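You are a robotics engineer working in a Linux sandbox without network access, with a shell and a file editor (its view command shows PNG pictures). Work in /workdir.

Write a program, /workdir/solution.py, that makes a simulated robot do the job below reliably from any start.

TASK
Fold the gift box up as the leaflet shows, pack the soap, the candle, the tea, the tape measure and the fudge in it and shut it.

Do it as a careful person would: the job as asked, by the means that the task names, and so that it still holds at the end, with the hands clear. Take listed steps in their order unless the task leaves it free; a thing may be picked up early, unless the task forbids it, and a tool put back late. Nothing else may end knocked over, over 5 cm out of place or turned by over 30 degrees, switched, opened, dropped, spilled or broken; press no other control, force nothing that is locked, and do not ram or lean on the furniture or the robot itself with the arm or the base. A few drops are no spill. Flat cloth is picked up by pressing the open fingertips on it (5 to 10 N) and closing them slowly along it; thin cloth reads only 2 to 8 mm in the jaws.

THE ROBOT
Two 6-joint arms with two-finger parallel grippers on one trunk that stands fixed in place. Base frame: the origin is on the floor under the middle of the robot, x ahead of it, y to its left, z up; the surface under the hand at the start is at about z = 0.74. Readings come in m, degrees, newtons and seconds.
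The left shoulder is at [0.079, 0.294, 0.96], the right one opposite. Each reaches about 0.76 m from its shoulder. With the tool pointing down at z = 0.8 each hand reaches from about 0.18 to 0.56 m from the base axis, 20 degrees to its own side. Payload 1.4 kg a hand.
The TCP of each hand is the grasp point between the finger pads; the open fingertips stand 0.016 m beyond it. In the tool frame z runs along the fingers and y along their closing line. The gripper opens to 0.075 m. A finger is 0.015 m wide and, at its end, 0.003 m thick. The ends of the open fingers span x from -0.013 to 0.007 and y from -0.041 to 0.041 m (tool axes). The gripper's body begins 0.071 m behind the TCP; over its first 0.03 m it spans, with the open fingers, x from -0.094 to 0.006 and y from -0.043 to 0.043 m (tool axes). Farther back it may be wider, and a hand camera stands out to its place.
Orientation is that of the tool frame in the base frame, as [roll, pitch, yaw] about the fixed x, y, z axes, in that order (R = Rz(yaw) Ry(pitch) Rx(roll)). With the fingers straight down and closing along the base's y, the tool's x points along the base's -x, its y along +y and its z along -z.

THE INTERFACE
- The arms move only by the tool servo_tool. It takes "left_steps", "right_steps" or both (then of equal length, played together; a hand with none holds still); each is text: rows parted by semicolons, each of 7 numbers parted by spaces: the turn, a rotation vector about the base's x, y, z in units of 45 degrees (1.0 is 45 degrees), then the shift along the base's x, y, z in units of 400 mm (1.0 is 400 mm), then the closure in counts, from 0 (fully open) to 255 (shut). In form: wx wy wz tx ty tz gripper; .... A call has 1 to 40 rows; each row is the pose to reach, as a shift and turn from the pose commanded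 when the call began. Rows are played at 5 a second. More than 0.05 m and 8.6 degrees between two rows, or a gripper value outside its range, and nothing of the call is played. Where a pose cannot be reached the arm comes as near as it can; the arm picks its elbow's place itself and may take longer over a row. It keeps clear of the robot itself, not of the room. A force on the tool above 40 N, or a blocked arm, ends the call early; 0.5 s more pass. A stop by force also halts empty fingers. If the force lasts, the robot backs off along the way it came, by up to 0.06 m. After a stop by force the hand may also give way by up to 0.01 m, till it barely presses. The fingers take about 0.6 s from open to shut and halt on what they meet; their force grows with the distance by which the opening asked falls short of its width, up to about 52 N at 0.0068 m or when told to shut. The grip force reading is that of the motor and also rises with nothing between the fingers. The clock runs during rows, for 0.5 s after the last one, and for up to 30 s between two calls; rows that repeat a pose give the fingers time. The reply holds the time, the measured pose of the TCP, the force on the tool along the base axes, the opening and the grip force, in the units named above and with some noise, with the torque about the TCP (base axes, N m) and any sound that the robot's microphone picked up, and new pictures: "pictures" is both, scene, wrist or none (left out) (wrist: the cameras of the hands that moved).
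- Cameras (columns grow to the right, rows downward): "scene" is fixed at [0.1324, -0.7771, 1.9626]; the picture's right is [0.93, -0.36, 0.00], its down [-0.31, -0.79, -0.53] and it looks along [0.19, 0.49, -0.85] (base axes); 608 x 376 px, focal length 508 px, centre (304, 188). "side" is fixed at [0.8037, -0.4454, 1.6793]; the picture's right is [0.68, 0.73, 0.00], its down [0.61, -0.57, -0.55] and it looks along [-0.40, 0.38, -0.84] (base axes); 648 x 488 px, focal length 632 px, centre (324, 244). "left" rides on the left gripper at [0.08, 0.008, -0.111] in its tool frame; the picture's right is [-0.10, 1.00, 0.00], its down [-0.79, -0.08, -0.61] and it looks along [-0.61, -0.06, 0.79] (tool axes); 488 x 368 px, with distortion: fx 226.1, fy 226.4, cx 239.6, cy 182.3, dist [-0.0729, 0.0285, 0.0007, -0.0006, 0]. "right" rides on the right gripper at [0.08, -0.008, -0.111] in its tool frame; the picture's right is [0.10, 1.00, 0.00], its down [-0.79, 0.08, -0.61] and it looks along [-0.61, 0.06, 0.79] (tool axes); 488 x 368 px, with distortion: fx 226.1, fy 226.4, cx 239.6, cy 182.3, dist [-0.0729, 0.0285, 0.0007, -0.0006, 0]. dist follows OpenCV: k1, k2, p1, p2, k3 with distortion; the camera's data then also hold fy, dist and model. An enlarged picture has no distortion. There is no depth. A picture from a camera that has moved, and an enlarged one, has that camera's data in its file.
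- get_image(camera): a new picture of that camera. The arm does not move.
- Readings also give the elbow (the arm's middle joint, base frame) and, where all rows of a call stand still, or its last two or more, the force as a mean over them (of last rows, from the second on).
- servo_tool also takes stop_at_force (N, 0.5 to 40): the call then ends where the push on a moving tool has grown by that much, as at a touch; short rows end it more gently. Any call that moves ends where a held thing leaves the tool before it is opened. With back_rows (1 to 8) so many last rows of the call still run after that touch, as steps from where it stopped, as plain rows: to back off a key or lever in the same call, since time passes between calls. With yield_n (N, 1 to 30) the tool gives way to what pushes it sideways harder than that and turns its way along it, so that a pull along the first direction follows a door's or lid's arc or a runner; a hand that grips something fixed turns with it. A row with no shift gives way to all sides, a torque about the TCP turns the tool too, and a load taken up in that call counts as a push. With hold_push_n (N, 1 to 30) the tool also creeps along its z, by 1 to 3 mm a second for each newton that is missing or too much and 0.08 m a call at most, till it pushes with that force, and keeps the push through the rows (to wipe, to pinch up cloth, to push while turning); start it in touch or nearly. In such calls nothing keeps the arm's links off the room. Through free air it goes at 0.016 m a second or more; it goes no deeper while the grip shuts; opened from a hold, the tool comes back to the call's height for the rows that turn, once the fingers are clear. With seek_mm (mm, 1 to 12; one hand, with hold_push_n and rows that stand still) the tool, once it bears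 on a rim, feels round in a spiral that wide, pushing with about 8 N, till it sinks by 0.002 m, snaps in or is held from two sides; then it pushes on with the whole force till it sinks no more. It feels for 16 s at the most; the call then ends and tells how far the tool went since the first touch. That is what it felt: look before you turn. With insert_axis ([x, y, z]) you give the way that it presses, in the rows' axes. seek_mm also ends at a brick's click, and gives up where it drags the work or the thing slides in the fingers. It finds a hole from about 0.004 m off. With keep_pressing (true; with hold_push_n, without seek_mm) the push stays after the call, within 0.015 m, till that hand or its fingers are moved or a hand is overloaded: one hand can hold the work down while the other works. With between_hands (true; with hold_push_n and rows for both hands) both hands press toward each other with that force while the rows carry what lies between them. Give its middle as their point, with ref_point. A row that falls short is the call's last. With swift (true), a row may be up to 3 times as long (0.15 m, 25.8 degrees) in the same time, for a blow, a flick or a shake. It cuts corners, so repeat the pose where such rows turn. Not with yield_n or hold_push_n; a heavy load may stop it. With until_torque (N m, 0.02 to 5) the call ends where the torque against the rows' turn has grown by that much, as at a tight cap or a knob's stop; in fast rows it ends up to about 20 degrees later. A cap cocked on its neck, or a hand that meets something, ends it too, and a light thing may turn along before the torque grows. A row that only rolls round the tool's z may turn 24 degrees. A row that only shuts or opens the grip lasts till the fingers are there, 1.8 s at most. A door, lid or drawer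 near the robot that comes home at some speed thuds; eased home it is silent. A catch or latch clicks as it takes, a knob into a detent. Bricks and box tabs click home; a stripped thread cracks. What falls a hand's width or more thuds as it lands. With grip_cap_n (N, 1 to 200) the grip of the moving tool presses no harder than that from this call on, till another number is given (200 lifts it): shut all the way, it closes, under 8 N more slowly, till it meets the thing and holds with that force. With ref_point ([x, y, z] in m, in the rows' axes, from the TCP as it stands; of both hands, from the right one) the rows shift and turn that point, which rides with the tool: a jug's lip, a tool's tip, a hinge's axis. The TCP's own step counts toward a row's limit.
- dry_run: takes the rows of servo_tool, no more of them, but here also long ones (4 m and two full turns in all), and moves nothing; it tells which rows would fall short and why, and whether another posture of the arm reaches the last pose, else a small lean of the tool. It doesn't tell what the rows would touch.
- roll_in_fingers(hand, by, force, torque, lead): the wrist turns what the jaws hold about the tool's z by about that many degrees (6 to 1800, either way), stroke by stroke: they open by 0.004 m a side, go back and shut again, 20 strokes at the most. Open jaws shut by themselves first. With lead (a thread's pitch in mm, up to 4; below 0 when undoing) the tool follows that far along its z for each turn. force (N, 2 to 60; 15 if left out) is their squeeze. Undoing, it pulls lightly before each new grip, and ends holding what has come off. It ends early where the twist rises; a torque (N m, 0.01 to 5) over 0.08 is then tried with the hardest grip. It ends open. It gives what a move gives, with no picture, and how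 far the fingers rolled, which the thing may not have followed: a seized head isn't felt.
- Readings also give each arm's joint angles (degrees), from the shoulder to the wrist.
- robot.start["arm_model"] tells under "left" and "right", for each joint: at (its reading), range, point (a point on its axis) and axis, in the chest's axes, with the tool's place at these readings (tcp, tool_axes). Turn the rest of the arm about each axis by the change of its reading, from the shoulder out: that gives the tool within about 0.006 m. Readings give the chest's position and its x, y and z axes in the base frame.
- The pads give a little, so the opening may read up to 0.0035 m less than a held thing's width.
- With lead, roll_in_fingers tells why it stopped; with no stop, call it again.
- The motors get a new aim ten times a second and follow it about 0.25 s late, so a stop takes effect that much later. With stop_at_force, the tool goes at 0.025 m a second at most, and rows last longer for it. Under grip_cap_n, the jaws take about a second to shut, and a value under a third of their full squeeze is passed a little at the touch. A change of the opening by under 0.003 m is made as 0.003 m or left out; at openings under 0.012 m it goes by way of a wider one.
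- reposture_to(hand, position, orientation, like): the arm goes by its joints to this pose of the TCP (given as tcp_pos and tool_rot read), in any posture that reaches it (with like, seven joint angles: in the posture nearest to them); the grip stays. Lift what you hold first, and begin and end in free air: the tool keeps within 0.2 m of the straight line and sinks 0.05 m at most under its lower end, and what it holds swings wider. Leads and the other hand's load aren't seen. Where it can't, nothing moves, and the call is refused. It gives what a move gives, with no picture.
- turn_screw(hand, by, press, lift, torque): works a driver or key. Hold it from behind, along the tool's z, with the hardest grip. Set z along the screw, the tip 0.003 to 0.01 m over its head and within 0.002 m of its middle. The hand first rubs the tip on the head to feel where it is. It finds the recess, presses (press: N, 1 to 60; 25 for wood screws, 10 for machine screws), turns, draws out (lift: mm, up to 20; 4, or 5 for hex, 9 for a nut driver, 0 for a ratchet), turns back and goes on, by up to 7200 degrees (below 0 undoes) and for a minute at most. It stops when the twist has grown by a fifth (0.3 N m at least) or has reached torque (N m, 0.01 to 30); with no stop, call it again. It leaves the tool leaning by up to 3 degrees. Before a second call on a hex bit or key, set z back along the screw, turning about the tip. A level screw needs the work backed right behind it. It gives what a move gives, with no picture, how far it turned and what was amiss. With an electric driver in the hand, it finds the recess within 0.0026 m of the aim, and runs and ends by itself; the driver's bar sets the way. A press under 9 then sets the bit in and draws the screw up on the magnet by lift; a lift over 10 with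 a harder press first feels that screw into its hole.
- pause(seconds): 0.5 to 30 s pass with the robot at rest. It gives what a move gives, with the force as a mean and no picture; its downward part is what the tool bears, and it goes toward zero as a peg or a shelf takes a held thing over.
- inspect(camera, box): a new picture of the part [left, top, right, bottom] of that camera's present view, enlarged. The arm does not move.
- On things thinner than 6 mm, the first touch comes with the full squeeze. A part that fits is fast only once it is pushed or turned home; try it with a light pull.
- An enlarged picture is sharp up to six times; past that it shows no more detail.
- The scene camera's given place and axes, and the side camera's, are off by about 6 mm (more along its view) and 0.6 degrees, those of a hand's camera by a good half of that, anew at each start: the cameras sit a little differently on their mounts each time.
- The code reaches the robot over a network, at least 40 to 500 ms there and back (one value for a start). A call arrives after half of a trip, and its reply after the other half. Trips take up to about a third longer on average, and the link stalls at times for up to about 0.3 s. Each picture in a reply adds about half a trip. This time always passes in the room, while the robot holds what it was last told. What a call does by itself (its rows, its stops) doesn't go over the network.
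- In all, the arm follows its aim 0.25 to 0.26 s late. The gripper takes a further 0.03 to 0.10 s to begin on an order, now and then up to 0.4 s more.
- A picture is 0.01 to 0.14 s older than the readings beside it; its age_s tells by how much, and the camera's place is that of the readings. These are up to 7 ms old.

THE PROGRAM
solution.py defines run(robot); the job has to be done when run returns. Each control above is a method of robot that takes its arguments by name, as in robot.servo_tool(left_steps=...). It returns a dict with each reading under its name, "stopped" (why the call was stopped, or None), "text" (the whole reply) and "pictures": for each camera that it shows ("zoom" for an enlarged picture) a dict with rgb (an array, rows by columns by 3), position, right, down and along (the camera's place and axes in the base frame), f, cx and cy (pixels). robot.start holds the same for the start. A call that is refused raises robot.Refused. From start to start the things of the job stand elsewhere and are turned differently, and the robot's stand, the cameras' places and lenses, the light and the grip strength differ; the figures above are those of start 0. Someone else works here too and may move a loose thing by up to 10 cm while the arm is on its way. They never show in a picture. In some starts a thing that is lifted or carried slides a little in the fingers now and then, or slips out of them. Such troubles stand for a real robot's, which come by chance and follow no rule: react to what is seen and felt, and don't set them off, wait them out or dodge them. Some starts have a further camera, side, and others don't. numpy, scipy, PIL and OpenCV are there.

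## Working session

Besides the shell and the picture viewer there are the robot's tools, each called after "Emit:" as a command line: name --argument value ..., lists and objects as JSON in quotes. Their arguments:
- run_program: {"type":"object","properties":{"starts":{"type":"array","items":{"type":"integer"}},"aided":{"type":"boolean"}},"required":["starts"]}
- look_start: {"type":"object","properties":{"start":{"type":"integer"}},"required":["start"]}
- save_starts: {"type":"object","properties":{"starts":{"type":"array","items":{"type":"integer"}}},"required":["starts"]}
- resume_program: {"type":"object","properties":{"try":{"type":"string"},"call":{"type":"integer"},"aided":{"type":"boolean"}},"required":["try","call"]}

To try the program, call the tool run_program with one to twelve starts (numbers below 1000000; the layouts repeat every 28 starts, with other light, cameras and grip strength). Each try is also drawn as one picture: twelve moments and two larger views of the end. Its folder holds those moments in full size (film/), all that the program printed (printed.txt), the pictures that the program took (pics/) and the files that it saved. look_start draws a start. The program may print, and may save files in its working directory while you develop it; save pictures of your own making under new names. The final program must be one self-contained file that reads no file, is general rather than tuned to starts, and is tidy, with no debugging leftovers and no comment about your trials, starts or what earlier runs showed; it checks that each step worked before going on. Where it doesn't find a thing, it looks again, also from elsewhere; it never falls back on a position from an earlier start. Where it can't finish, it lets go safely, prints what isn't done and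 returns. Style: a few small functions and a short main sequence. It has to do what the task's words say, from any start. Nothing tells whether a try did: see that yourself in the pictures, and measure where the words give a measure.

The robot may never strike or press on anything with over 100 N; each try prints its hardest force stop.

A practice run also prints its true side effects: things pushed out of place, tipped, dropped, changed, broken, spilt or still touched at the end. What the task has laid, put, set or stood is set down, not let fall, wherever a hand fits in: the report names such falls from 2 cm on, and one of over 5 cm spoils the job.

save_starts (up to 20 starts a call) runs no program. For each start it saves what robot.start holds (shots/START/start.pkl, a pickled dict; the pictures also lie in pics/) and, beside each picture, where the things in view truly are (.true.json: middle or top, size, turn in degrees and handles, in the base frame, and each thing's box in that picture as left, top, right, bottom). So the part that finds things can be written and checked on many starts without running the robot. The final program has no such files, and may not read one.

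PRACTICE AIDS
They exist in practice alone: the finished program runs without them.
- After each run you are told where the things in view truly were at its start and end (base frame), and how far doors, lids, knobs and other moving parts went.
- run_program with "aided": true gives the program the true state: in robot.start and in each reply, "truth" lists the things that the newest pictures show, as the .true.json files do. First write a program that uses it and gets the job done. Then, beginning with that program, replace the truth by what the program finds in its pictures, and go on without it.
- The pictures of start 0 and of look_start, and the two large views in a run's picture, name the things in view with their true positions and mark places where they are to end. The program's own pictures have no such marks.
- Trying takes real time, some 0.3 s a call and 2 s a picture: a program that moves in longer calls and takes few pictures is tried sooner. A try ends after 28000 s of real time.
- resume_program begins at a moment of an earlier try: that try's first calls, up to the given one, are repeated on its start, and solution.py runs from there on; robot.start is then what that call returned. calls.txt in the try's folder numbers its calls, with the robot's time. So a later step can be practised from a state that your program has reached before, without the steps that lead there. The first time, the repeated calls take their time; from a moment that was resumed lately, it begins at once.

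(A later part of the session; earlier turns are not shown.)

```bash
cd /workdir && cat dev/job.py && cat dev/rig.py && cat dev/look.py
```

```text
# ---------------------------------------------------------------- the job


class Job(Rig):
    """The robot, and what it knows of the table and all that is on it."""

    def __init__(self, robot):
        super().__init__(robot)
        self.sight, self.gains = Sight(robot.start), {}
        eye = np.subtract(robot.start['pictures']['scene']['position'], (0, 0, .74))
        self.aside = {hand: out_of_sight(arm, eye) for hand, arm in self.arms.items()}
        self.angles = dict.fromkeys(PANELS, 0.)
        self.things, self.front, self.mishaps, self.packing = {}, None, 0, False


def persist(job, step):
    """Do a step. After trouble, take the hands away, look afresh and go on from what is seen."""
    for tries in range(3):
        try:
            if tries and job.front:
                take_hands_away(job)
                look_at_box(job, job.front, slid=.015)
            job.mishaps = tries
            return step(job)
        except Trouble as trouble:
            log('AGAIN', trouble)
            if tries == 2:
                raise


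def take_hands_away(job):
    lift_hands(job)
    for hand in SIDE:
        with contextlib.suppress(Trouble):
            rest(job, hand)


# ---------------------------------------------------------------- moving the soft arms

STIFFNESS = np.array([80., 80, 80, 10, 10, 10])
PLAY = np.radians([.15, .06, 0, .05, .11, .15])
SAG = np.radians([0, .06, .05, .7, 1., 0])
DROOP = np.radians([0, .1, .25, 0, 0, 0])
FREE = np.zeros(6)
WIDE = .075


class Trouble(Exception):
    """A step did not go as it should."""


class Slipped(Trouble):
    """What lay between the jaws has left them."""


def down(force):
    return np.array([0, 0, -force, 0, 0, 0.])


def wrench(T, *forces):
    """Forces, as pairs of point and force, summed up about the fingertips."""
    return sum(np.r_[f, np.cross(p - T[:3, 3], f)] for p, f in forces)


def giving(hand, q, push):
    """How far the joints give under a push, and what part that is of the most that the robot lets them trail."""
    J = jacobian(hand, q)
    give = push @ J / STIFFNESS
    lag = (J @ give[..., None])[..., 0]
    return give, np.maximum(norm(lag[..., :3]) / .108, norm(lag[..., 3:]) / .31)


class Arm:
    """One arm. Poses are those of the fingertips, in a frame whose z = 0 is the table top."""

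    def __init__(self, hand, reading):
        self.hand, self.width, self.adrift = hand, WIDE, False
        self.stand, self.offset = shift(z=-.74), np.zeros(6)
        self.q = joints(hand, reading)
        self.restart(fk(hand, self.q))

    def restart(self, sent):
        self.aim, self.sent = self.q.copy(), sent
        self.way = self.lead = self.push = self.trim = FREE
        self.goal = self.tip()

    def place(self, q):
        return self.stand @ fk(self.hand, q + self.offset) @ TIP

    def solve(self, T):
        return ik(self.hand, inv(self.stand) @ T @ inv(TIP)) - self.offset

    def correct(self, stand, offset):
        q, self.stand, self.offset = self.solve(self.goal), stand, offset
        self.goal = self.place(q)

    def bent(self):
        return self.q - PLAY * self.way + SAG * (gravity_torque(self.hand, self.q) - self.push @ jacobian(self.hand, self.q))

    def pressing(self, T, push):
        """Pushes that build up to the one given: the fingertips first sink straight in, so that they do not skid."""
        J = jacobian(self.hand, self.solve(T))
        sinking = np.linalg.solve(J / STIFFNESS @ J.T + 1e-7 * np.eye(6), down(.007))
        return [sinking / 2, sinking, *np.linspace(sinking, push, 5), push]

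    def tip(self):
        return self.place(self.bent())

    def command(self, T, push):
        """The pose to ask for, so that the joints, which trail and give, get to T and push so hard there."""
        q = self.solve(T)
        weight = gravity_torque(self.hand, q)
        q = q - SAG * weight + self.trim
        moves = abs(q - self.aim) > .001
        friction = np.radians([.26, .15 + .13 * abs(weight[1]), .95, .75, .62, .48])
        self.way = np.where(moves, np.sign(q - self.aim), self.way)
        self.lead = self.lead + np.clip(self.way - self.lead, *(np.array([-1, 1]) * (.7 if push.any() else 2)))
        self.aim, self.goal, self.push = np.where(moves, q, self.aim), T, push
        give, strain = giving(self.hand, self.aim, push)
        return fk(self.hand, np.clip(self.aim + self.lead * (friction + PLAY) - DROOP + give / max(1, strain), *LIMITS))

    def row(self, T, width):
        step = np.r_[rotvec(T[:3, :3] @ self.sent[:3, :3].T) / (np.pi / 4), (T - self.sent)[:3, 3] / .4]
        return ' '.join('%.5f' % v for v in step) + ' %d' % round(255 * np.clip(1 - width / WIDE, 0, 1))


class Rig:
    def __init__(self, robot):
        self.robot, self.now, self.clicks, self.stops = robot, robot.start, 0, 0
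        self.arms = {hand: Arm(hand, self.now) for hand in SIDE}

    def listen(self, reply):
        self.clicks += ''.join(re.findall('heard:.*', reply['text'])).count('click')
        return reply

    def take(self, reading):
        self.now = self.listen(reading)
        for hand, arm in self.arms.items():
            arm.q = joints(hand, reading)

    def wait(self, seconds):
        self.take(self.robot.pause(seconds=seconds))

    def opening(self, hand):
        return self.now[hand + '_grip_width']

    def force(self, hand):
        return np.array(self.now[hand + '_wrist_force'])

    def play(self, hand, path, **options):
        self.play_together({hand: path}, **options)

    def play_together(self, paths, **options):
        """One row for each (pose, opening, push) of the paths; rows that are too long are split."""
        arms = [self.arms[hand] for hand in paths]
        rows, last = [], [arm.sent for arm in arms]
        for steps in zip(*paths.values()):
            asked = [arm.command(T, push) for arm, (T, _, push) in zip(arms, steps)]
            n = 1 + int(np.max([apart(A, B) / (.048, .145) for A, B in zip(last, asked)]))
            rows += [[(between(A, B, (k + 1) / n), step[1]) for A, B, step in zip(last, asked, steps)] for k in range(n)]
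            last = asked
        for k in range(0, len(rows), 40):
            self.send(dict(zip(arms, zip(*rows[k:k + 40]))), options if k + 40 >= len(rows) else {})

    def send(self, rows, options):
        steps = {arm.hand + '_steps': '; '.join(arm.row(*row) for row in rows[arm]) for arm in rows}
        try:
            self.take(self.robot.servo_tool(**steps, **options))
        except self.robot.Refused as refusal:
            for arm in rows:
                arm.restart(arm.sent)
            raise Trouble(str(refusal))
        short = re.search(r'as far as the arm can: row (\d+)', self.now['text'])
        for arm, own in rows.items():
            arm.sent, arm.width = own[int(short[1]) - 1 if short else -1]
        self.mind_stop()
        if self.now['stopped'] or short and int(short[1]) < len(own):
            for arm in rows:
                arm.restart(arm.sent)
            raise (Slipped if 'left the tool' in self.now['text'] else Trouble)(self.now['stopped'] or 'a move fell short')

    def mind_stop(self):
        """After a stop the robot counts its rows from where the arms were then, which the readings tell only roughly."""
        self.stops += 'passed its limit' in self.now['text']
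        if 'now the measured one' in self.now['text']:
            for arm in self.arms.values():
                arm.restart(fk(arm.hand, arm.q))
                arm.adrift = True

    def anchor(self, hand):
        """In free air, give an arm that is adrift a known pose to count from."""
        arm = self.arms[hand]
        if arm.adrift:
            with contextlib.suppress(self.robot.Refused):
                self.take(self.robot.reposture_to(hand=hand, position=arm.sent[:3, 3].tolist(), like=list(self.now[hand + '_joint angles']),
                                                  orientation=Rotation.from_matrix(arm.sent[:3, :3]).as_euler('xyz', degrees=True).tolist()))
                arm.adrift = False
                self.mind_stop()

    def line(self, hand, *stops, step=.03, width=None, push=FREE, hold=0):
        """The path that leads straight from one pose to the next."""
        arm, path = self.arms[hand], []
        for A, B in zip((arm.goal,) + stops, stops):
            n = 1 + int((apart(A, B) / (step, min(.12, step * 12))).max())
            path += [(between(A, B, (k + 1) / n), arm.width if width is None else width, push) for k in range(n)]
        return path + path[-1:] * hold

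    def move(self, hand, *stops, **how):
        self.play(hand, self.line(hand, *stops, **how))

    def settle(self, hand, within=.0012):
        """In free air, take out what the joints still lack of the goal."""
        arm = self.arms[hand]
        for _ in range(2):
            if (apart(arm.tip(), arm.goal) < (within, 10 * within)).all():
                break
            lack = arm.solve(arm.goal) - arm.bent()
            arm.trim = arm.trim + np.where(abs(lack) > .0015, np.clip(lack, -.02, .02), 0)
            self.play(hand, [(arm.goal, arm.width, FREE)] * 2)

    def press(self, hand, T, push):
        """Set the fingertips down from just above a pose, and push there."""
        arm = self.arms[hand]
        self.play(hand, self.line(hand, T, step=.004) + [(T, arm.width, p) for p in arm.pressing(T, push)])

    def plant(self, hand, T, push):
        """Press on a spot. If the fingertips come down beside it, lift them and allow for that."""
        arm = self.arms[hand]
        self.press(hand, T, push)
        for _ in range(2):
            miss = (T - arm.tip())[:2, 3]
            if norm(miss) > .0045:
                log('  skid', I_(miss * 1000))
                self.play(hand, [(T, arm.width, p) for p in arm.pressing(T, push)[::-2]] + [(shift(z=.009) @ T, arm.width, FREE)])
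                arm.trim = arm.trim + arm.solve(shift(*.8 * miss) @ T) - arm.solve(T)
                self.grip(hand, arm.width, 2)
                self.press(hand, T, push)

    def grip(self, hand, width, rows=3, **options):
        arm = self.arms[hand]
        self.play(hand, [(arm.goal, width, arm.push)] * rows, **options)


# ---------------------------------------------------------------- looking


def picture(job, camera, about=None):
    """A new view from a camera; of the scene camera, enlarged round these points if any are given."""
    if about is None:
        shot = job.listen(job.robot.get_image(camera=camera))['pictures'][camera]
    else:
        uv = job.scene.project(job.sight.camera(job.scene), about)
        corners = np.clip([uv.min(0) - 12, uv.max(0) + 12], 0, job.scene.size).ravel()
        shot = job.listen(job.robot.inspect(camera=camera, box=[int(v) for v in corners]))['pictures']['zoom']
    if camera not in job.gains:
        job.gains[camera] = white_balance(shot['rgb'])
    view = View(camera, shot, job.gains[camera])
    if camera in SIDE:
        view.q = ik(camera, view.given @ inv(job.sight.mounts[camera])) + job.arms[camera].bent() - job.arms[camera].q
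    keep_view(job, view, shot)
    return view


def swing_arms(job, swings):
    """Swing both arms, tucked up high, to these angles of their first joints."""
    job.play_together({hand: [(T, WIDE, FREE) for T in arm.place(np.linspace(arm.solve(arm.goal), np.r_[swings[hand], np.radians([0, -8, -6, 0, 0])], 7))]
                       for hand, arm in job.arms.items()})


def calibrate(job, view):
    """Learn from a view of the flat blank how the arm and the camera are off. If the blank has been moved, it is sought anew."""
    sight = job.sight
    before = sight.x.copy(), sight.P.copy()
    for lost in (False, True):
        if lost:
            sight.x[BOX] = search_box(sight, [view], (.15, .15, 40))[0]
            sight.loosen(BOX, (.02, .02, 3))
        fits, belied = sight.absorb(view).sum(1)
        log('  cal', view.camera, fits, belied, sight.x[BOX], 'wob', np.round(sight.x[WOBBLE] * 1000, 1))
        if belied <= .15 * fits:
            break
        sight.x, sight.P = before[0].copy(), before[1].copy()
    job.box = planar(*sight.x[BOX])
    for hand, arm in job.arms.items():
        arm.correct(stand_pose(sight.x), sight.x[OFFSET[hand]].copy())


def viewpoints(job, hand, view, count=6):
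    """Hand poses, as unlike each other as can be, from which the camera sees much of the blank's edge."""
    arm, n = job.arms[hand], 3000
    p = apply(job.box, BALANCE) + RANDOM.uniform((-.3, -.35, .085), (.1, .35, .17), (n, 3))
    T = upright(hand, p) @ spin('x', RANDOM.uniform(-30, 30, n)) @ spin('y', RANDOM.uniform(-25, 25, n)) @ spin('z', RANDOM.uniform(-100, 100, n))
    T = T[ease(job, hand, T, WIDE) > 9]
    uv = view.project(T @ inv(TIP) @ job.sight.mounts[hand], apply(job.box, rim(job.angles))[panel_at(rim(job.angles) * 1.04) < 0])
    shown = ((uv > 10) & (uv < (478, 165))).all(-1).sum(-1)
    T = T[shown >= .55 * shown.max()]
    q, chosen = arm.solve(T), [0]
    for _ in range(count):
        chosen.append(norm((q[:, None] - q[chosen]) * (1.5, 2, 2, 1.5, 1.5, 1)).min(1).argmax())
    chosen, here = chosen[1:], arm.q
    while chosen:
        k = chosen.pop(abs(q[chosen] - here).max(1).argmin())
        here = q[k]
        yield T[k]


def look_round(job, aside=0):
    """Views of the whole table: from both hands, high up, and from the scene camera with the arms out of its way."""
    views = []
    for degrees in (5, -32, 45):
        swing_arms(job, {hand: np.radians(side * (degrees + aside)) for hand, side in SIDE.items()})
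        views += [picture(job, hand) for hand in SIDE]
    swing_arms(job, job.aside)
    job.scene = picture(job, 'scene')
    return [job.scene] + views


def search_table(job, name, views=()):
    """Find a thing anywhere on the table: in these views, else in new ones, from other places each time."""
    for aside in (0, 12, 24):
        T, fit = search_thing(job, views or look_round(job, aside), name, job.edge + np.arange(-.02, .65, .004), np.arange(*job.ends, .004))
        log('  found', name, I_(T[:2, 3] * 1000), '%.0f fit %.2f' % (heading(T), fit))
        if fit > .4:
            return T
        views = ()
    raise Trouble('the %s is nowhere to be seen' % name)


def survey(job):
    """Find the blank, the table, the leaflet and the things, and calibrate both arms on the blank."""
    sight, views = job.sight, look_round(job, 10 * job.mishaps)
    sight.x[BOX] = find_blank(sight, views[:5])
    for view in views[:5]:
        calibrate(job, view)
    for hand in SIDE:
        job.edge, job.ends = find_table(sight, views[1:])
        job.leaflet, _ = find_leaflet(sight, views[1:5], job.edge)
        own = [view for view in views if view.camera == hand]
        for T in viewpoints(job, hand, own[0]):
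            with contextlib.suppress(Trouble):
                travel(job, hand, T)
            own.append(picture(job, hand))
            calibrate(job, own[-1])
        sight.absorb_tips(own)
        rest(job, hand)
    calibrate(job, picture(job, 'scene', apply(job.box, rim(job.angles))))
    sight.x[WOBBLE] = 0
    job.things = {name: search_table(job, name, views) for name in THINGS}
    job.square = 180 if abs(heading(job.box)) > 90 else 0
    job.front = 'left' if job.square else 'right'


def look_at_box(job, hand, turned=(), slid=.008):
    """See where the box is and how it is folded, after a move that was to turn these panels and may have slid it so far.
    If it does not look as it should, the arms go out of the way; if that does not help, it is sought farther round."""
    sight, found, close = job.sight, [], picture(job, hand)
    for far in (slid, slid, .07):
        about = apply(job.box, rim(job.angles)) + np.multiply([[(-1, -1, 0)], [(-1, 1, 0)], [(1, -1, 0)], [(1, 1, 0)]], far)
        views = [picture(job, 'scene', about.reshape(-1, 3)), close if far == slid else picture(job, hand)]
        sight.expect(job.box, job.angles, min(far, .02))
        if far > .01:
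            sight.x[BOX] = search_box(sight, views[:1], (2 * far, 2 * far, 10 + 400 * far))[0]
        fits, belied = sight.follow(views, turned)
        found.append((fits - 3 * belied, sight.x[BOX].tolist(), sight.x[ANGLES].tolist()))
        job.seen = belied < .2 * fits and fits > 60
        if job.seen and (len(found) > 1 or abs(sight.x - sight.expected)[ANGLES].max() < 10):
            break
        log('  unsure', fits, belied, I_((sight.x - sight.expected)[ANGLES]))
        for own in SIDE:
            rest(job, own)
    sight.x[WOBBLE] = 0
    _, place, angles = max(found)
    job.box = planar(*place)
    job.angles.update(zip(NAMES, angles), WT=angles[NAMES.index('IW')])


def look_for(job, name, hand):
    """See where a thing is now. True if the hand could stay where it is, False if the thing had to be sought from all round."""
    before, near = job.things[name], np.arange(-.14, .14, .004)
    views = [picture(job, hand)]
    if job.arms[hand].goal[2, 2] > -.9:
        views.append(picture(job, 'scene', apply(before, THINGS[name].outline(.11))))
    T, fit = search_thing(job, views, name, before[0, 3] + near, before[1, 3] + near)
    log('  sees %.2f' % fit)
    if fit < .55:
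        for own in SIDE:
            rest(job, own)
        T = search_table(job, name)
    job.things[name] = planar(*T[:2, 3], heading(before) + wrap(heading(T) - heading(before), THINGS[name].alike) * (THINGS[name].alike > 15))
    return fit >= .55
```

```bash
cd /workdir && cat tmp/lg.sh tmp/cl.sh tmp/t1.py; cat tmp/e.py; sed -n '/CHECKPOINT sides/,/CHECKPOINT ears/p' runs/095_start87/out.txt | cut -c1-200 | grep -v '^ *$' | head -0; grep -n CHECKPOINT runs/095_start87/out.txt | head -20
```

```text
#!/bin/bash
# lg.sh RUN FROM_STAGE [width] [last n]
sed -n "/CHECKPOINT $2/,\$p" /workdir/runs/$1/out.txt | sed 's/ f [0-9]*//g; s/ w 0.0//g; s/look moved/LK/; s/inside/in/; s/ fits / /; s/\[\([0-9]*\) [0-9]*s[ 0-9.]*\]/\1/; s/  */ /g' | grep -v '^ File\|^trying' | awk '/ LK |^spot|^drag|^lead|CHECK|TROUBLE/{if (l!="") print l; l=""; print; next} {l=l " ;" $0} END {print l}' | cut -c1-${3:-260} | tail -${4:-1000}
#!/bin/bash
sed 's/ f [0-9]*//g; s/ w 0.0//g; s/look moved/LK/; s/ fits / /; s/\[\([0-9]*\) [0-9]*s[ 0-9.]*\]/\1/; s/  */ /g' | cut -c1-${1:-210}
exec(open('/workdir/tmp/vl.py').read())
def job_at(run, cp):
    g=Job.__new__(Job); g.arms={h:Arm.__new__(Arm) for h in SIDE}; g.sight=Sight.__new__(Sight)
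    restore(g,base64.b64encode(open('/workdir/runs/%s/cp_%s.pkl'%(run,cp),'rb').read())); return g
if __name__=='__main__':
  for run,cp in (('088_start7',615),('088_start6',630)):
    g=job_at(run,cp); print({k:round(v,1) for k,v in g.angles.items()})
    W=strokes(g,'RLW'); print(len(W))
    for w in W[::2][:6]:
        s=w.stroke; print(np.round(s.inner,3), s.steps[0], s.steps[-1], max(s.steps,key=lambda t:t[::-1]), round(w.cost,1), np.round(w.poses(np.eye(4))[:,:3,3],3).tolist())
    print(len(wall_grips(g)), find_spot(g,[W])[1], find_spot(g,[])[1])


def run(robot):
    stages(robot, ALL)
28:CHECKPOINT survey 38
68:CHECKPOINT clear 100
208:CHECKPOINT sides 444
237:CHECKPOINT ears 519
266:CHECKPOINT front 580
327:CHECKPOINT wings 743
373:CHECKPOINT pack 822
446:CHECKPOINT shut 948
```

```bash
cd /workdir && sed -n '68,208p' runs/095_start87/out.txt | tmp/cl.sh 170 | head -90
```

```text
CHECKPOINT clear 100
107 pressed LS inside 12 to 39 lean 29 | l -109,-1,3 d 3,-1,0 F -2,1,26 w 74.5
108 closed | l -103,-0,3 d 9,-0,1 F -1,1,27 w 60.0
109 top LS=6.3 | l -102,4,20 d -2,4,2 F -4,1,11 w 44.9
113 LK 5,-1,0 434/1 err 1,-0,0.2 LS=6.3(+1.5)
118 pressed LS inside 18 to 57 lean 36 | l -103,-48,7 d 2,-3,4 F 0,-1,25 w 73.9
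119 closed LS=9.2 | l -102,-47,8 d 0,-2,5 F -2,-0,19 w 65.0
120 top | l -97,-46,28 d -4,-1,5 F -5,1,15 w 56.3
 unsure 381 0 0,0,0,0,-0,-0,-0,-0,-1,2,0,-18,0,0,-0
126 LK -1,2,0 424/0 err -0,1,0.3 LS=8.7(-0.1)
131 pressed LS inside 18 to 58 lean 36 | l -105,-48,7 d 1,-3,4 F 1,-0,26 w 74.8
132 closed | l -101,-47,8 d 0,-2,5 F -1,1,18 w 65.0
133 top LS=21.1 | l -97,-46,28 d -4,-1,5 F -4,0,15 w 56.0
137 LK -0,-0,0 380/0 err -1,1,0.3 LS=21.1(-0.2)
 skid 5,-3
145 pressed LS inside 21 to 73 lean 37 | l -106,-45,7 d -2,0,4 F 0,-0,25 w 74.8
146 closed LS=22.4 | l -103,-43,7 d -4,2,4 F 1,-2,18 w 54.2
trying again: the finger missed the edge
149 LK 6,1,0 351/3 err 2,1,0.7 LS=22.3(-0.5)
154 pressed LS inside 21 to 78 lean 38 | l -102,-46,7 d 1,-1,4 F -1,2,26 w 74.8
155 closed LS=24.6 | l -105,-45,8 d -6,-0,5 F 1,-1,17 w 54.2
trying again: the finger missed the edge
158 LK 3,1,1 354/2 err 1,1,0.3 LS=22.2(-0.4)
 skid 6,-3
168 pressed LS inside 21 to 64 lean 29 | l -102,-1,4 d 1,-1,1 F -0,1,25 w 75.1
169 closed LS=26.5 | l -103,1,6 d -4,1,3 F -0,-0,19 w 53.4
trying again: the finger missed the edge
172 LK 4,1,0 331/0 err 0,1,0.6 LS=22.1(+0.3)
177 pressed LS inside 21 to 78 lean 38 | l -101,-48,6 d 2,-3,3 F -2,2,26 w 74.8
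178 closed LS=24.3 | l -103,-46,8 d -4,-1,5 F -0,-1,18 w 54.5
trying again: the finger missed the edge
181 LK 5,0,1 350/1 err 1,1,0.1 LS=22.2(-0.4)
186 pressed LS inside 21 to 78 lean 38 | l -101,-47,7 d 2,-2,4 F -3,1,27 w 74.8
187 closed LS=24.5 | l -105,-45,8 d -5,0,5 F -0,-3,15 w 53.4
trying again: the finger missed the edge
190 LK 4,1,1 337/3 err 1,1,0.8 LS=22.2(-0.5) LFE=-0.0(+3.3)
196 pressed LS inside 21 to 64 lean 29 | l -103,-1,5 d -0,-1,2 F 1,-0,26 w 75.1
197 closed LS=26.1 | l -103,1,6 d -4,1,3 F -1,0,16 w 53.1
trying again: the finger missed the edge
200 LK 4,1,0 325/0 err -0,1,-0.1 LS=22.1(+0.4) LFE=-0.0(+3.3)
205 pressed LS inside 21 to 79 lean 38 | l -103,-2,7 d -0,-2,4 F -2,1,27 w 74.8
206 closed LS=24.0 | l -103,-1,8 d -4,-1,5 F -0,-1,18 w 53.9
trying again: the finger missed the edge
209 LK 5,-0,0 326/1 err 2,-0,0.2 LS=22.2(-0.4)
214 pressed LS inside 21 to 78 lean 38 | l -102,-0,5 d 1,-0,2 F -1,2,26 w 74.8
215 closed LS=24.6 | l -105,2,7 d -5,2,4 F 0,-2,15 w 53.1
trying again: the finger missed the edge
218 LK 5,2,0 326/1 err 1,2,0.5 LS=22.2(-0.2)
223 pressed LS inside 21 to 78 lean 38 | l -102,-47,7 d 1,-2,4 F -1,0,25 w 74.8
224 closed LS=24.6 | l -104,-45,8 d -5,-0,5 F 1,-3,17 w 53.4
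trying again: the finger missed the edge
227 LK 5,1,1 342/1 err 2,1,0.1 LS=22.2(-0.5) LFE=-0.0(+3.5)
232 pressed LS inside 21 to 78 lean 38 | l -100,-3,7 d 3,-3,4 F 0,-0,26 w 75.1
233 closed LS=23.0 | l -98,-4,7 d 1,-4,4 F -1,0,20 w 67.3
234 top LS=69.2 | l -91,-2,25 d -5,-2,3 F -6,-1,15 w 51.0
238 LK 4,2,0 382/1 err 0,2,0.5 LS=33.6(-0.1)
243 pressed LS inside 25 to 128 lean 38 | l -98,-1,4 d 1,-1,1 F -0,1,24 w 74.8
244 closed LS=39.9 | l -94,-1,5 d 1,-1,2 F -1,1,19 w 61.5
 NOTE 245 stopped in row 10 (left hand): LIMIT at 40 N [0.4, 0.5, 2.7] [0.5, -0.8, 0.3]
trying again: stopped in row 10 (left hand): the force on the tool passed 
 unsure 338 7 0,0,0,0,-0,-0,-0,0,0,1,0,-35,-0,0,-0
251 LK 18,1,1 384/7 err -0,2,0.3 LS=34.1(+0.2)
256 pressed LS inside 26 to 125 lean 38 | l -97,0,5 d 2,0,2 F -1,0,23 w 74.8
257 closed LS=39.1 | l -93,-0,5 d 2,-0,2 F -1,-1,17 w 62.6
258 top LS=121.0 | l -74,1,14 d -4,1,2 F -4,-0,16 w 20.0
262 LK 7,2,0 356/5 err 0,2,0.6 LS=63.8(+0.4) RBE=0.3(+3.2)
267 pressed LS inside 44 to 141 lean 38 | l -77,-2,5 d 3,-2,2 F -0,1,23 w 75.1
268 closed LS=70.8 | l -71,-2,5 d 4,-2,2 F -1,2,17 w 60.9
 NOTE 269 stopped in row 23 (left hand): the held thing left the tool; the commanded pose is now the measured one [0.7, -0.7, 3.0] [-0.3, -0.4, 0.6]
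269 top LBE=-0.8 LS=130.7 | l -57,2,14 d 0,0,0 F -1,1,3 w 25.2
273 LK 2,0,0 323/1 err 1,2,0.8 LS=73.1(+0.9) RBE=0.4(+3.2)
 skid 5,-2
282 pressed LS inside 52 to 162 lean 38 | l -72,2,4 d 0,2,1 F -1,1,24 w 74.8
283 closed LS=78.1 | l -66,2,4 d 2,2,1 F -1,1,18 w 60.0
 NOTE 284 stopped in row 19 (left hand): the held thing left the tool; the commanded pose is now the measured one [1.6, 0.3, 2.6] [0.4, -0.2, 0.1]
284 top LFE=-1.0 LS=133.8 | l -51,5,15 d 0,0,0 F -2,0,3 w 29.9
 unsure 281 8 0,0,0,0,-0,-0,-0,-0,-0,-0,0,-12,4,2,-0
291 LK 12,0,2 289/8 err -0,2,0.4 LS=77.0(+0.9) LBE=-1.1(+4.2) LFE=-1.1(+5.3)
298 pressed LS inside 55 to 162 lean 33 | l -66,-2,6 d 3,-2,3 F 0,1,24 w 74.8
299 closed LS=83.5 | l -60,-1,6 d 5,-1,3 F -1,0,18 w 60.0
 NOTE 300 stopped in row 28 (left hand): the held thing left the tool; the commanded pose is now the measured one [0.5, 0.2, 3.0] [0.1, -0.2, 0.4]
300 top LBE=-20.0 LFE=-19.7 LS=142.1 | l -48,3,18 d 0,0,0 F -1,-0,3 w 18.8
304 LK 4,1,0 281/45 err 2,2,0.6 LS=83.5(-1.3) LBE=-8.6(+5.9) LFE=-8.6(+12.8)!
AGAIN the panel LS does not stay up
 unsure 238 55 0,0,0,0,-0,-0,-0,-0,-2,-0,0,-1,0,2,-0
 unsure 239 53 0,0,0,0,-0,-0,-0,-0,-3,-0,0,-1,0,2,-0
 unsure 213 78 0,0,0,0,-0,-0,-0,-0,-3,-0,0,0,0,2,-0
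312 LK -3,0,-0 213/78 UNSURE err -1,2,0.5 LFE=-8.6(+12.8)! RFE=-0.1(-3.7)
spot [0.337 0.11 ] -164 score 12.0 (here 6.7)
lead 11/11 by left -91,-50,30
```

```bash
cd /workdir && for s in 94 77; do echo == $s; sed -n '/CHECKPOINT pack/,$p' runs/095_start$s/out.txt | tmp/cl.sh 190 | grep -v '^spot\|^lead\|^drag\|unsure\|holds wall' | head -64; done; cat dev/box.py
```

```text
== 94
CHECKPOINT pack 882
lift [0, -30] 63
890 lifted LF=63.3 LID=11.8 | l 2,-86,27 d 2,2,0 F 2,-1,12 w 8.8
896 LK 3,3,-1 211/14 err -3,-1,0.3 FW=89.5(+3.4) IW=89.5(+1.1) RFE=89.6(-4.2) RLW=93.2(-3.0) LID=-0.9(+0.9) LLW=94.0(+5.9)
sweep (180, 15) False tuck (0, -30) BW 14 LID -0
BEFORE SWEEP 896
903 swept LF=67.6 LID=22.3 | l 3,-86,27 d 3,2,0 F 2,-0,12 w 8.8
907 swept BW=90.5 LID=62.7 | r 1,22,94 d 1,-5,1 F -1,-0,2
909 taken over IW=98.9 LID=64.8 | r 1,22,90 d 1,-4,-3 F -0,0,2
911 key 0 | r -2,98,38 d -2,0,0 F 3,2,1
912 key 1 BW=89.6 LF=100.0 LID=67.9 | r -1,99,36 d -1,1,-2 F 3,11,3
913 key 2 BW=88.8 | r -1,100,36 d -1,2,-2 F 3,12,2
914 key 3 BW=87.4 LF=100.7 LID=79.2 | l 7,-38,81 d 7,-7,-3 F -2,-6,5 w 75.0 | r -1,100,36 d -1,2,-2 F 3,13,2
915 key 4 LF=106.0 | l 6,-38,77 d 6,-4,2 F -0,-5,4 w 75.0 | r -2,99,36 d -2,1,-2 F 4,10,0
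916 key 5 BW=85.9 LBE=89.3 RBE=89.4 | l 3,-35,82 d 3,-1,13 F 6,-14,11 w 75.0 | r -3,100,36 d -3,2,-2 F 2,10,2
917 key 6 | l 2,-35,81 d 2,13,13 F 1,-0,7 w 75.1 | r -4,100,38 d -4,2,-0 F 2,2,1
918 key 7 | l -1,-33,81 d -1,16,21 F 6,-7,15 w 75.1 | r -5,100,37 d -5,2,-1 F 3,3,1
919 key 8 LID=80.3 | l -2,-32,80 d -2,18,25 F 6,-8,22 w 75.1 | r -6,101,37 d -6,3,-1 F 2,2,2
920 key 9 | l -3,-32,77 d -3,18,22 F 5,-9,24 w 75.1 | r -6,102,37 d -6,4,-1 F 3,3,1
921 up BW=87.8 LF=68.1 LID=67.6 | r -6,101,37 d -6,3,-1 F 2,2,0
 lid 24322,11760,9512,4292,11425,7351,10352
930 LK -17,-8,-8 74/37 UNSURE err -14,-12,-6.3 BOXWRONG
{}
sweep (180, 0) True tuck (0, -30) BW 45 LID 48
BEFORE SWEEP 933
940 swept BW=90.5 LBE=90.0 LID=74.7 | l 4,-101,4 d 4,0,4 F 3,-2,13 | r 1,80,61 d 1,-2,-4 F 3,3,3
944 swept LID=75.5 LLW=93.3 | r 1,79,61 d 1,-3,-4 F 2,3,3
946 taken over | r 1,78,61 d 1,-4,-4 F 3,3,2
948 key 0 BW=87.8 LID=68.7 | r -1,102,35 d -1,4,-3 F 2,1,-0
949 key 1 BW=84.9 LBE=89.2 LF=97.2 LID=72.5 | r 1,102,34 d 1,4,-4 F 1,9,0
950 key 2 LF=99.9 | r 1,103,33 d 1,5,-5 F 1,12,0
951 key 3 BW=86.1 LID=80.2 LLW=92.5 | l 3,-37,82 d 3,-5,-2 F -3,-6,3 w 75.0 | r 1,102,34 d 1,4,-4 F 3,11,0
952 key 4 LF=106.4 | l 4,-36,78 d 4,-2,2 F -1,-7,4 w 75.0 | r 1,102,34 d 1,4,-4 F 1,9,0
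953 key 5 LID=79.4 | l 2,-34,80 d 2,-0,11 F 5,-11,10 w 75.0 | r 0,101,34 d 0,3,-4 F 0,10,1
954 key 6 | l 1,-34,79 d 1,13,12 F 1,-1,8 w 75.1 | r -2,101,35 d -2,3,-3 F 2,2,1
955 key 7 LID=80.3 | l -2,-34,79 d -2,15,19 F 6,-6,15 w 75.1 | r -2,101,35 d -2,3,-3 F 2,2,1
956 key 8 | l -4,-33,79 d -4,17,25 F 7,-6,24 w 75.1 | r -3,102,34 d -3,4,-4 F 1,2,1
957 key 9 | l -5,-33,79 d -5,17,24 F 6,-6,26 w 75.1 | r -3,102,34 d -3,4,-4 F 1,3,1
958 up LF=68.1 LID=68.7 | r -3,102,33 d -3,4,-5 F 1,1,0
 lid 23436,10166,9124,4274,10355,5858,9664
967 LK -9,-9,-2 73/42 UNSURE err -15,-14,-6.7 BOXWRONG
{}
sweep (180, 0) True tuck (0, -30) BW 44 LID 49
BEFORE SWEEP 969
976 swept BW=90.5 LBE=90.0 LID=74.6 | l 4,-97,5 d 4,4,5 F 1,-1,12 | r -0,79,62 d -0,-3,-2 F 3,4,3
980 swept LID=75.7 RLW=92.4 | r -0,78,61 d -0,-4,-3 F 3,4,2
982 taken over | r 0,77,61 d 0,-5,-4 F 2,4,2
984 key 0 BW=87.7 LID=69.0 | r -1,101,36 d -1,3,-2 F 2,2,1
985 key 1 BW=85.1 LBE=89.2 LF=91.9 LID=73.3 | r 1,102,35 d 1,4,-3 F 3,10,1
986 key 2 LF=96.2 | r 1,102,35 d 1,4,-3 F 3,12,1
987 key 3 BW=86.2 LF=98.1 LID=80.3 | l 5,-37,82 d 5,-5,-2 F -2,-7,3 w 75.0 | r 1,102,34 d 1,4,-4 F 3,10,1
988 key 4 LF=105.6 | l 5,-36,80 d 5,-2,5 F -1,-6,5 w 75.0 | r 1,101,35 d 1,3,-3 F 2,10,0
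989 key 5 | l 3,-35,80 d 3,-2,11 F 6,-12,10 w 75.0 | r 1,101,35 d 1,3,-3 F 2,11,2
990 key 6 | l 1,-36,79 d 1,12,12 F 1,-0,8 w 75.1 | r -1,100,36 d -1,2,-2 F 1,2,1
991 key 7 | l -3,-35,80 d -3,15,20 F 8,-4,16 w 75.1 | r -3,101,36 d -3,3,-2 F 1,1,1
992 key 8 | l -5,-34,80 d -5,16,25 F 6,-4,22 w 75.1 | r -3,101,36 d -3,3,-2 F 2,3,-0
993 key 9 | l -6,-34,79 d -6,16,25 F 5,-5,24 w 75.1 | r -3,101,36 d -3,3,-2 F 0,3,0
994 up LF=68.1 LID=69.1 LLW=93.3 | r -3,102,35 d -3,4,-3 F 1,2,1
 lid 23312,10038,9211,4181,10496,5709,9500
1003 LK -6,-9,-0 85/28 UNSURE err -12,-13,-6.1 BOXWRONG
{}
sweep (180, 0) True tuck (0, -30) BW 44 LID 50
BEFORE SWEEP 1005
1012 swept BW=90.5 LBE=90.1 LID=73.3 | l 3,-99,5 d 3,2,5 F 1,-2,13 | r -0,78,61 d -0,-3,-4 F 2,3,3
== 77
CHECKPOINT pack 700
703 led IW=98.6 | l 75,91,29 d -5,-3,-2 F 2,-1,-1 w 2.1
706 LK -8,1,-1 454/30 err -1,1,-0.9 IW=89.5(+1.0) FW=89.5(-3.2)
lift [0, -30] 63
714 lifted LID=11.6 | l -0,-89,25 d -0,-1,-2 F -2,0,11 w 8.8
720 LK 3,-2,-0 421/23 err 2,-2,-0.6 IW=89.5(+0.9) LID=-0.9(+0.9)
sweep (180, 15) False tuck (0, -15) BW 14 LID -0
BEFORE SWEEP 720
727 swept LID=22.7 | l 3,-86,25 d 3,2,-2 F 0,1,11 w 8.8
731 swept BW=90.5 LID=62.8 | r 1,21,93 d 1,-6,1 F -1,-1,2
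733 taken over IW=97.6 LID=63.9 | r 1,22,91 d 1,-5,-2 F -0,0,1
735 key 0 | r 1,97,37 d 1,-1,-1 F 2,1,1
736 key 1 LF=101.7 LID=66.1 | r 1,98,36 d 1,-0,-2 F 4,10,2
737 key 2 BW=89.3 | r 2,98,36 d 2,-0,-2 F 3,11,1
738 key 3 BW=87.3 LF=102.6 LID=78.3 | l 2,-40,81 d 2,-8,-4 F -2,-6,2 w 75.0 | r 1,99,36 d 1,1,-2 F 3,10,3
739 key 4 BW=86.6 LID=83.3 | l 2,-41,71 d 2,-7,-4 F -2,-5,2 w 75.0 | r 1,98,36 d 1,0,-2 F 2,9,0
740 key 5 LBE=89.3 LID=80.9 RBE=89.5 | l 1,-39,77 d 1,-5,7 F 2,-11,8 w 75.0 | r 1,98,36 d 1,-0,-2 F 2,9,2
741 key 6 | l 1,-39,76 d 1,9,9 F -1,2,3 w 75.1 | r -1,97,38 d -1,-1,-0 F 1,1,-0
742 key 7 LF=101.8 | l 0,-36,77 d 0,13,16 F 1,-6,12 w 75.1 | r -1,98,38 d -1,-0,-0 F 2,2,1
743 key 8 LID=82.5 | l 1,-36,73 d 1,14,19 F 1,-6,19 w 75.2 | r -1,98,37 d -1,-0,-1 F 2,2,0
744 key 9 | l 0,-35,73 d 0,15,18 F 1,-7,22 w 75.2 | r -2,98,37 d -2,0,-1 F 2,2,0
745 up BW=85.8 LF=69.1 LID=69.7 | r -2,99,37 d -2,1,-1 F 1,0,0
 lid 24648,11833,9908,3828,12313,6153,9935
754 LK 43,-20,21 46/78 UNSURE err 48,-23,21.2 BOXWRONG
{}
761 led BW=64.0 LBE=91.5 LF=68.1 LID=59.1 LLW=92.0 | r 67,38,31 d 2,-3,1 F 3,1,0
769 LK -67,0,-5 153/10 err 1,-10,-1.0 BOXWRONG
sweep (180, 15) True tuck (0, -30) BW 36 LID 51
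BEFORE SWEEP 769
776 swept BW=90.5 LID=74.3 | l 6,-101,2 d 6,-0,2 F -1,-2,12 | r 5,73,62 d 5,-8,-2 F 3,1,3
780 swept LID=77.6 | r 4,72,61 d 4,-10,-3 F 2,2,2
782 taken over | r 5,72,61 d 5,-10,-4 F 2,2,2
784 key 0 BW=87.2 LID=70.0 RLW=91.1 | r 4,100,35 d 4,2,-3 F 3,2,1
785 key 1 BW=84.8 LBE=89.2 LF=101.4 LID=72.0 | r 1,98,34 d 1,-0,-4 F 3,6,1
786 key 2 | r 1,98,34 d 1,-0,-4 F 3,10,0
787 key 3 BW=86.1 LID=80.0 | l 3,-41,81 d 3,-10,-4 F -1,-7,3 w 75.0 | r 1,98,34 d 1,-0,-4 F 2,8,0
788 key 4 LID=83.7 | l 4,-43,70 d 4,-9,-5 F -1,-6,2 w 75.0 | r 1,97,34 d 1,-1,-4 F 1,8,-0
789 key 5 LID=80.7 | l 2,-39,79 d 2,-5,9 F 4,-13,9 w 75.0 | r 1,98,34 d 1,-0,-4 F 1,7,1
790 key 6 | l 0,-38,77 d 0,9,9 F -1,1,5 w 75.1 | r -1,97,36 d -1,-1,-2 F 3,2,-0
791 key 7 | l -1,-37,77 d -1,13,17 F 4,-7,14 w 75.1 | r -1,98,36 d -1,0,-2 F 3,1,0
792 key 8 LID=83.9 RLW=90.2 | l -1,-36,73 d -1,14,18 F 5,-7,22 w 75.2 | r -1,99,35 d -1,1,-3 F 1,1,1
793 key 9 BW=86.9 LF=100.7 LID=87.7 | l -1,-33,70 d -1,17,15 F 5,-8,22 w 75.2 | r -2,100,35 d -2,2,-3 F 2,2,0
794 up LF=91.2 LID=83.1 | r -3,101,35 d -3,3,-3 F 2,2,0
 lid 19565,5853,6876,9060,8522,9881,4650
803 LK -5,-13,0 119/39 UNSURE err 3,-19,0.0 BOXWRONG
{}
CHECKPOINT shut 805


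# ---------------------------------------------------------------- the box


def mirrored(points):
    return [(-x, y) for x, y in points[::-1]]


def both(*points):
    return list(points) + mirrored(points)


# The flat blank in mm, x to the box's right and y toward the lid: parent, hinge, outward heading, outline.
PANELS = {
    'base': (None, (0, 0), 90, both((86.5, -91.7), (86.5, 91.6))),
    'FW': ('base', (0, -91.7), -90, both((88, -140.5), (88, -91.7))),
    'WT': ('FW', (0, -140.5), -90, both((85, -147.4), (87, -140.5))),
    'IW': ('WT', (0, -147.4), -90, both((32, -196), (33, -199), (64, -199), (65, -196), (81, -196), (84.5, -147.4))),
    'BW': ('base', (0, 91.6), 90, both((88, 91.6), (88, 140.7))),
    'LID': ('BW', (0, 140.7), 90, both((82, 140.7), (82, 313.6))),
    'LF': ('LID', (0, 313.6), 90, both((78, 313.6), (66, 354))),
    'RS': ('base', (86.5, 0), 0, [(86.5, -90), (135.6, -90), (135.6, 90), (86.5, 90)]),
    'RFE': ('RS', (112, -88), -90, [(90, -150), (124, -150), (134, -130), (134, -88), (90, -88)]),
    'RBE': ('RS', (112, 88), 90, [(90, 88), (134, 88), (134, 125), (124, 146), (90, 146)]),
    'RLW': ('LID', (82, 242), 0, [(82, 147), (96, 152), (110, 168), (122, 192), (122, 292), (82, 308)]),
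}
PANELS.update({'L' + name[1:]: (parent.replace('RS', 'LS'), (-x, y), 180 - way, mirrored(shape))
               for name, (parent, (x, y), way, shape) in PANELS.items() if name[0] == 'R'})
CARD = .003
HINGES = {name: planar(x / 1000, y / 1000, way - 90) @ shift(z=CARD / 2) for name, (_, (x, y), way, _) in PANELS.items()}
SHAPES = {name: apply(inv(HINGES[name]), vec(*np.transpose(p[3]) / 1000, CARD / 2)) for name, p in PANELS.items()}
WIDTH = dict({name: shape[:, 1].max() for name, shape in SHAPES.items()}, IW=.0486)
BALANCE = (0, .062, 0)
CREASE = .29


def folded(angles):
    """Each panel's frame in the box's: on its crease, x along that, y out along the panel, z to its inside."""
    out = {'base': HINGES['base']}
    for name, (parent, *_) in list(PANELS.items())[1:]:
        out[name] = out[parent] @ inv(HINGES[parent]) @ HINGES[name] @ spin('x', angles[name])
    return out


def along_edges(shape, step):
    return np.vstack([np.linspace(a, b, 1 + int(norm(b - a) / step), endpoint=False) for a, b in zip(shape, np.roll(shape, -1, 0))])


def rim(angles, step=.02, without=()):
    """Points along the edges of all panels."""
    return np.vstack([apply(T, along_edges(SHAPES[name], step)) for name, T in folded(angles).items() if name not in without])
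```

```bash
cd /workdir && ls runs/095_start94 | head -30; ls runs/095_start94/film | head -20; sed -n '/CHECKPOINT wings/,/CHECKPOINT pack/p' runs/095_start94/out.txt | tmp/cl.sh 200 | grep -i 'put\|in box\|placed\|laid\|set' | head -20; tail -20 runs/095_start94/out.txt | cut -c1-250
```

```text
calls.txt
cp_1003.pkl
cp_1005.pkl
cp_1039.pkl
cp_1041.pkl
cp_1075.pkl
cp_119.pkl
cp_129.pkl
cp_139.pkl
cp_151.pkl
cp_162.pkl
cp_173.pkl
cp_184.pkl
cp_195.pkl
cp_205.pkl
cp_216.pkl
cp_227.pkl
cp_238.pkl
cp_244.pkl
cp_254.pkl
cp_264.pkl
cp_276.pkl
cp_287.pkl
cp_296.pkl
cp_307.pkl
cp_322.pkl
cp_333.pkl
cp_346.pkl
cp_359.pkl
cp_374.pkl
00_0s.png
01_76s.png
02_130s.png
03_266s.png
04_519s.png
05_713s.png
06_986s.png
07_1224s.png
08_1687s.png
09_2287s.png
10_2457s.png
11_2626s.png
placed tape measure 42,6 -177 slot (0.048, 0.003, 0, 0) True
placed candle 8,49 -90 slot (0.007, 0.051, 90, 0) True
placed fudge 30,-44 -179 slot (0.036, -0.051, 0, -7) True
placed tea -40,-44 -180 slot (-0.04, -0.045, 0, -7) True
placed soap -52,15 90 slot (-0.049, 0.02, 90, 7) True
[1048 2566s] swept BW=90.5 LBE=90.0 LID=65.9 | l 3,-99,4 d 3,2,4 F 1,-2,14 w 0.0 f 38 | r -2,74,63 d -2,-7,-1 F 2,3,2 w 0.0 f 39
[1052 2576s] swept LID=69.7 | r -1,73,62 d -1,-8,-3 F 1,2,2 w 0.0 f 40
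[1054 2584s] taken over LID=70.8 | r -1,73,62 d -1,-9,-2 F 1,4,2 w 0.0 f 39
[1056 2588s] key 0 BW=85.0 LID=71.7 | r -2,99,36 d -2,1,-2 F 2,2,0 w 0.0 f 38
[1057 2590s] key 1 LBE=89.2 LF=98.6 LID=72.9 | r 0,100,34 d 0,2,-4 F 4,9,-0 w 0.0 f 39
[1058 2592s] key 2 LF=99.8 | r 1,100,34 d 1,2,-4 F 2,12,1 w 0.0 f 39
[1059 2594s] key 3 BW=86.2 LID=80.7 | l 5,-37,81 d 5,-5,-4 F -2,-7,3 w 75.0 f 2 | r 1,100,34 d 1,2,-4 F 1,9,0 w 0.0 f 38
[1060 2596s] key 4 LID=84.1 | l 4,-39,71 d 4,-5,-4 F -3,-7,2 w 75.0 f 2 | r 1,99,34 d 1,1,-4 F 3,9,-0 w 0.0 f 39
[1061 2598s] key 5 LID=82.5 | l 3,-38,76 d 3,-4,7 F 5,-11,9 w 75.0 f 2 | r -1,99,35 d -1,1,-3 F 1,9,2 w 0.0 f 38
[1062 2600s] key 6  | l 2,-39,75 d 2,9,8 F -1,1,6 w 75.1 f 2 | r -2,98,36 d -2,-0,-2 F 1,2,1 w 0.0 f 39
[1063 2601s] key 7 LID=84.2 | l -2,-38,74 d -2,12,13 F 5,-4,13 w 75.1 f 2 | r -3,98,36 d -3,0,-2 F 1,2,0 w 0.0 f 39
[1064 2603s] key 8 LF=97.2 LID=85.8 | l -4,-38,71 d -4,12,16 F 3,-5,18 w 75.1 f 3 | r -3,99,35 d -3,1,-3 F 1,2,0 w 0.0 f 39
[1065 2605s] key 9 BW=86.9 LF=96.0 LID=86.9 | l -5,-38,70 d -5,12,15 F 5,-5,20 w 75.1 f 2 | r -3,100,34 d -3,2,-4 F 0,2,-0 w 0.0 f 39
[1066 2609s] up LF=90.8 LID=86.0 | r -3,100,34 d -3,2,-4 F 1,1,0 w 0.0 f 39
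  lid 19004,5343,5034,7915,6711,9244,4107
  unsure 103 41 0,-1,0,-0,-1,-0,0,-0,0,-22,0,2,0,0,0
  unsure 104 39 0,-1,0,-0,-1,-0,0,-1,0,-20,0,2,0,0,0
[1075 2620s 3.0] look moved -1,2,1 fits 133/4 err -1,-1,-0.0
{}
CHECKPOINT shut 1077
```

```bash
cd /workdir && ls runs/095_start94 | grep -v cp_ ; ls -t runs/095_start94/pics | head -5; ls runs/095_start94/*.png runs/095_start94/*.jpg 2>/dev/null; sed -n '/^def fixed_view/,/^def [a-z_]*(/p' dev/dbg.py; grep -n "9[0-9][0-9]" runs/095_start94/calls.txt | sed -n 1,3p | cut -c1-200
```

```text
calls.txt
film
film.png
out.txt
pics
printed.txt
sheet.png
solution.py
views.pkl
000_left.json
000_left.png
000_right.json
000_right.png
000_scene.json
runs/095_start94/film.png
runs/095_start94/sheet.png
def fixed_view(g, cam='side', at=(0, 0, .02), w=70):
    if not hasattr(g, '_fv'):
        try: g._fv = cam, g.robot.get_image(camera=cam)['pictures'][cam]
        except g.robot.Refused: g._fv = 'scene', g.robot.get_image(camera='scene')['pictures']['scene']
    cam, p = g._fv
    X = np.array([p['right'], p['down'], p['along']]) @ (apply(g.box, at) + (0, 0, .74) - p['position'])
    c = (p['cx'] + p['f'] * X[0] / X[2], p['cy'] + p['f'] * X[1] / X[2])
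    z = g.robot.inspect(camera=cam, box=[int(v) for v in (c[0] - w, c[1] - w * 3 // 4, c[0] + w, c[1] + w * 3 // 4)])
    add_shot(z['pictures']['zoom']['rgb']); g.now = dict(g.now, truth=z.get('truth', []) + g.robot.get_image(camera='scene').get('truth', [])); return z
def add_shot(im, n=4):
402:402 900.9 s servo_tool
403:403 901.2 s inspect
404:404 907.0 s servo_tool
```

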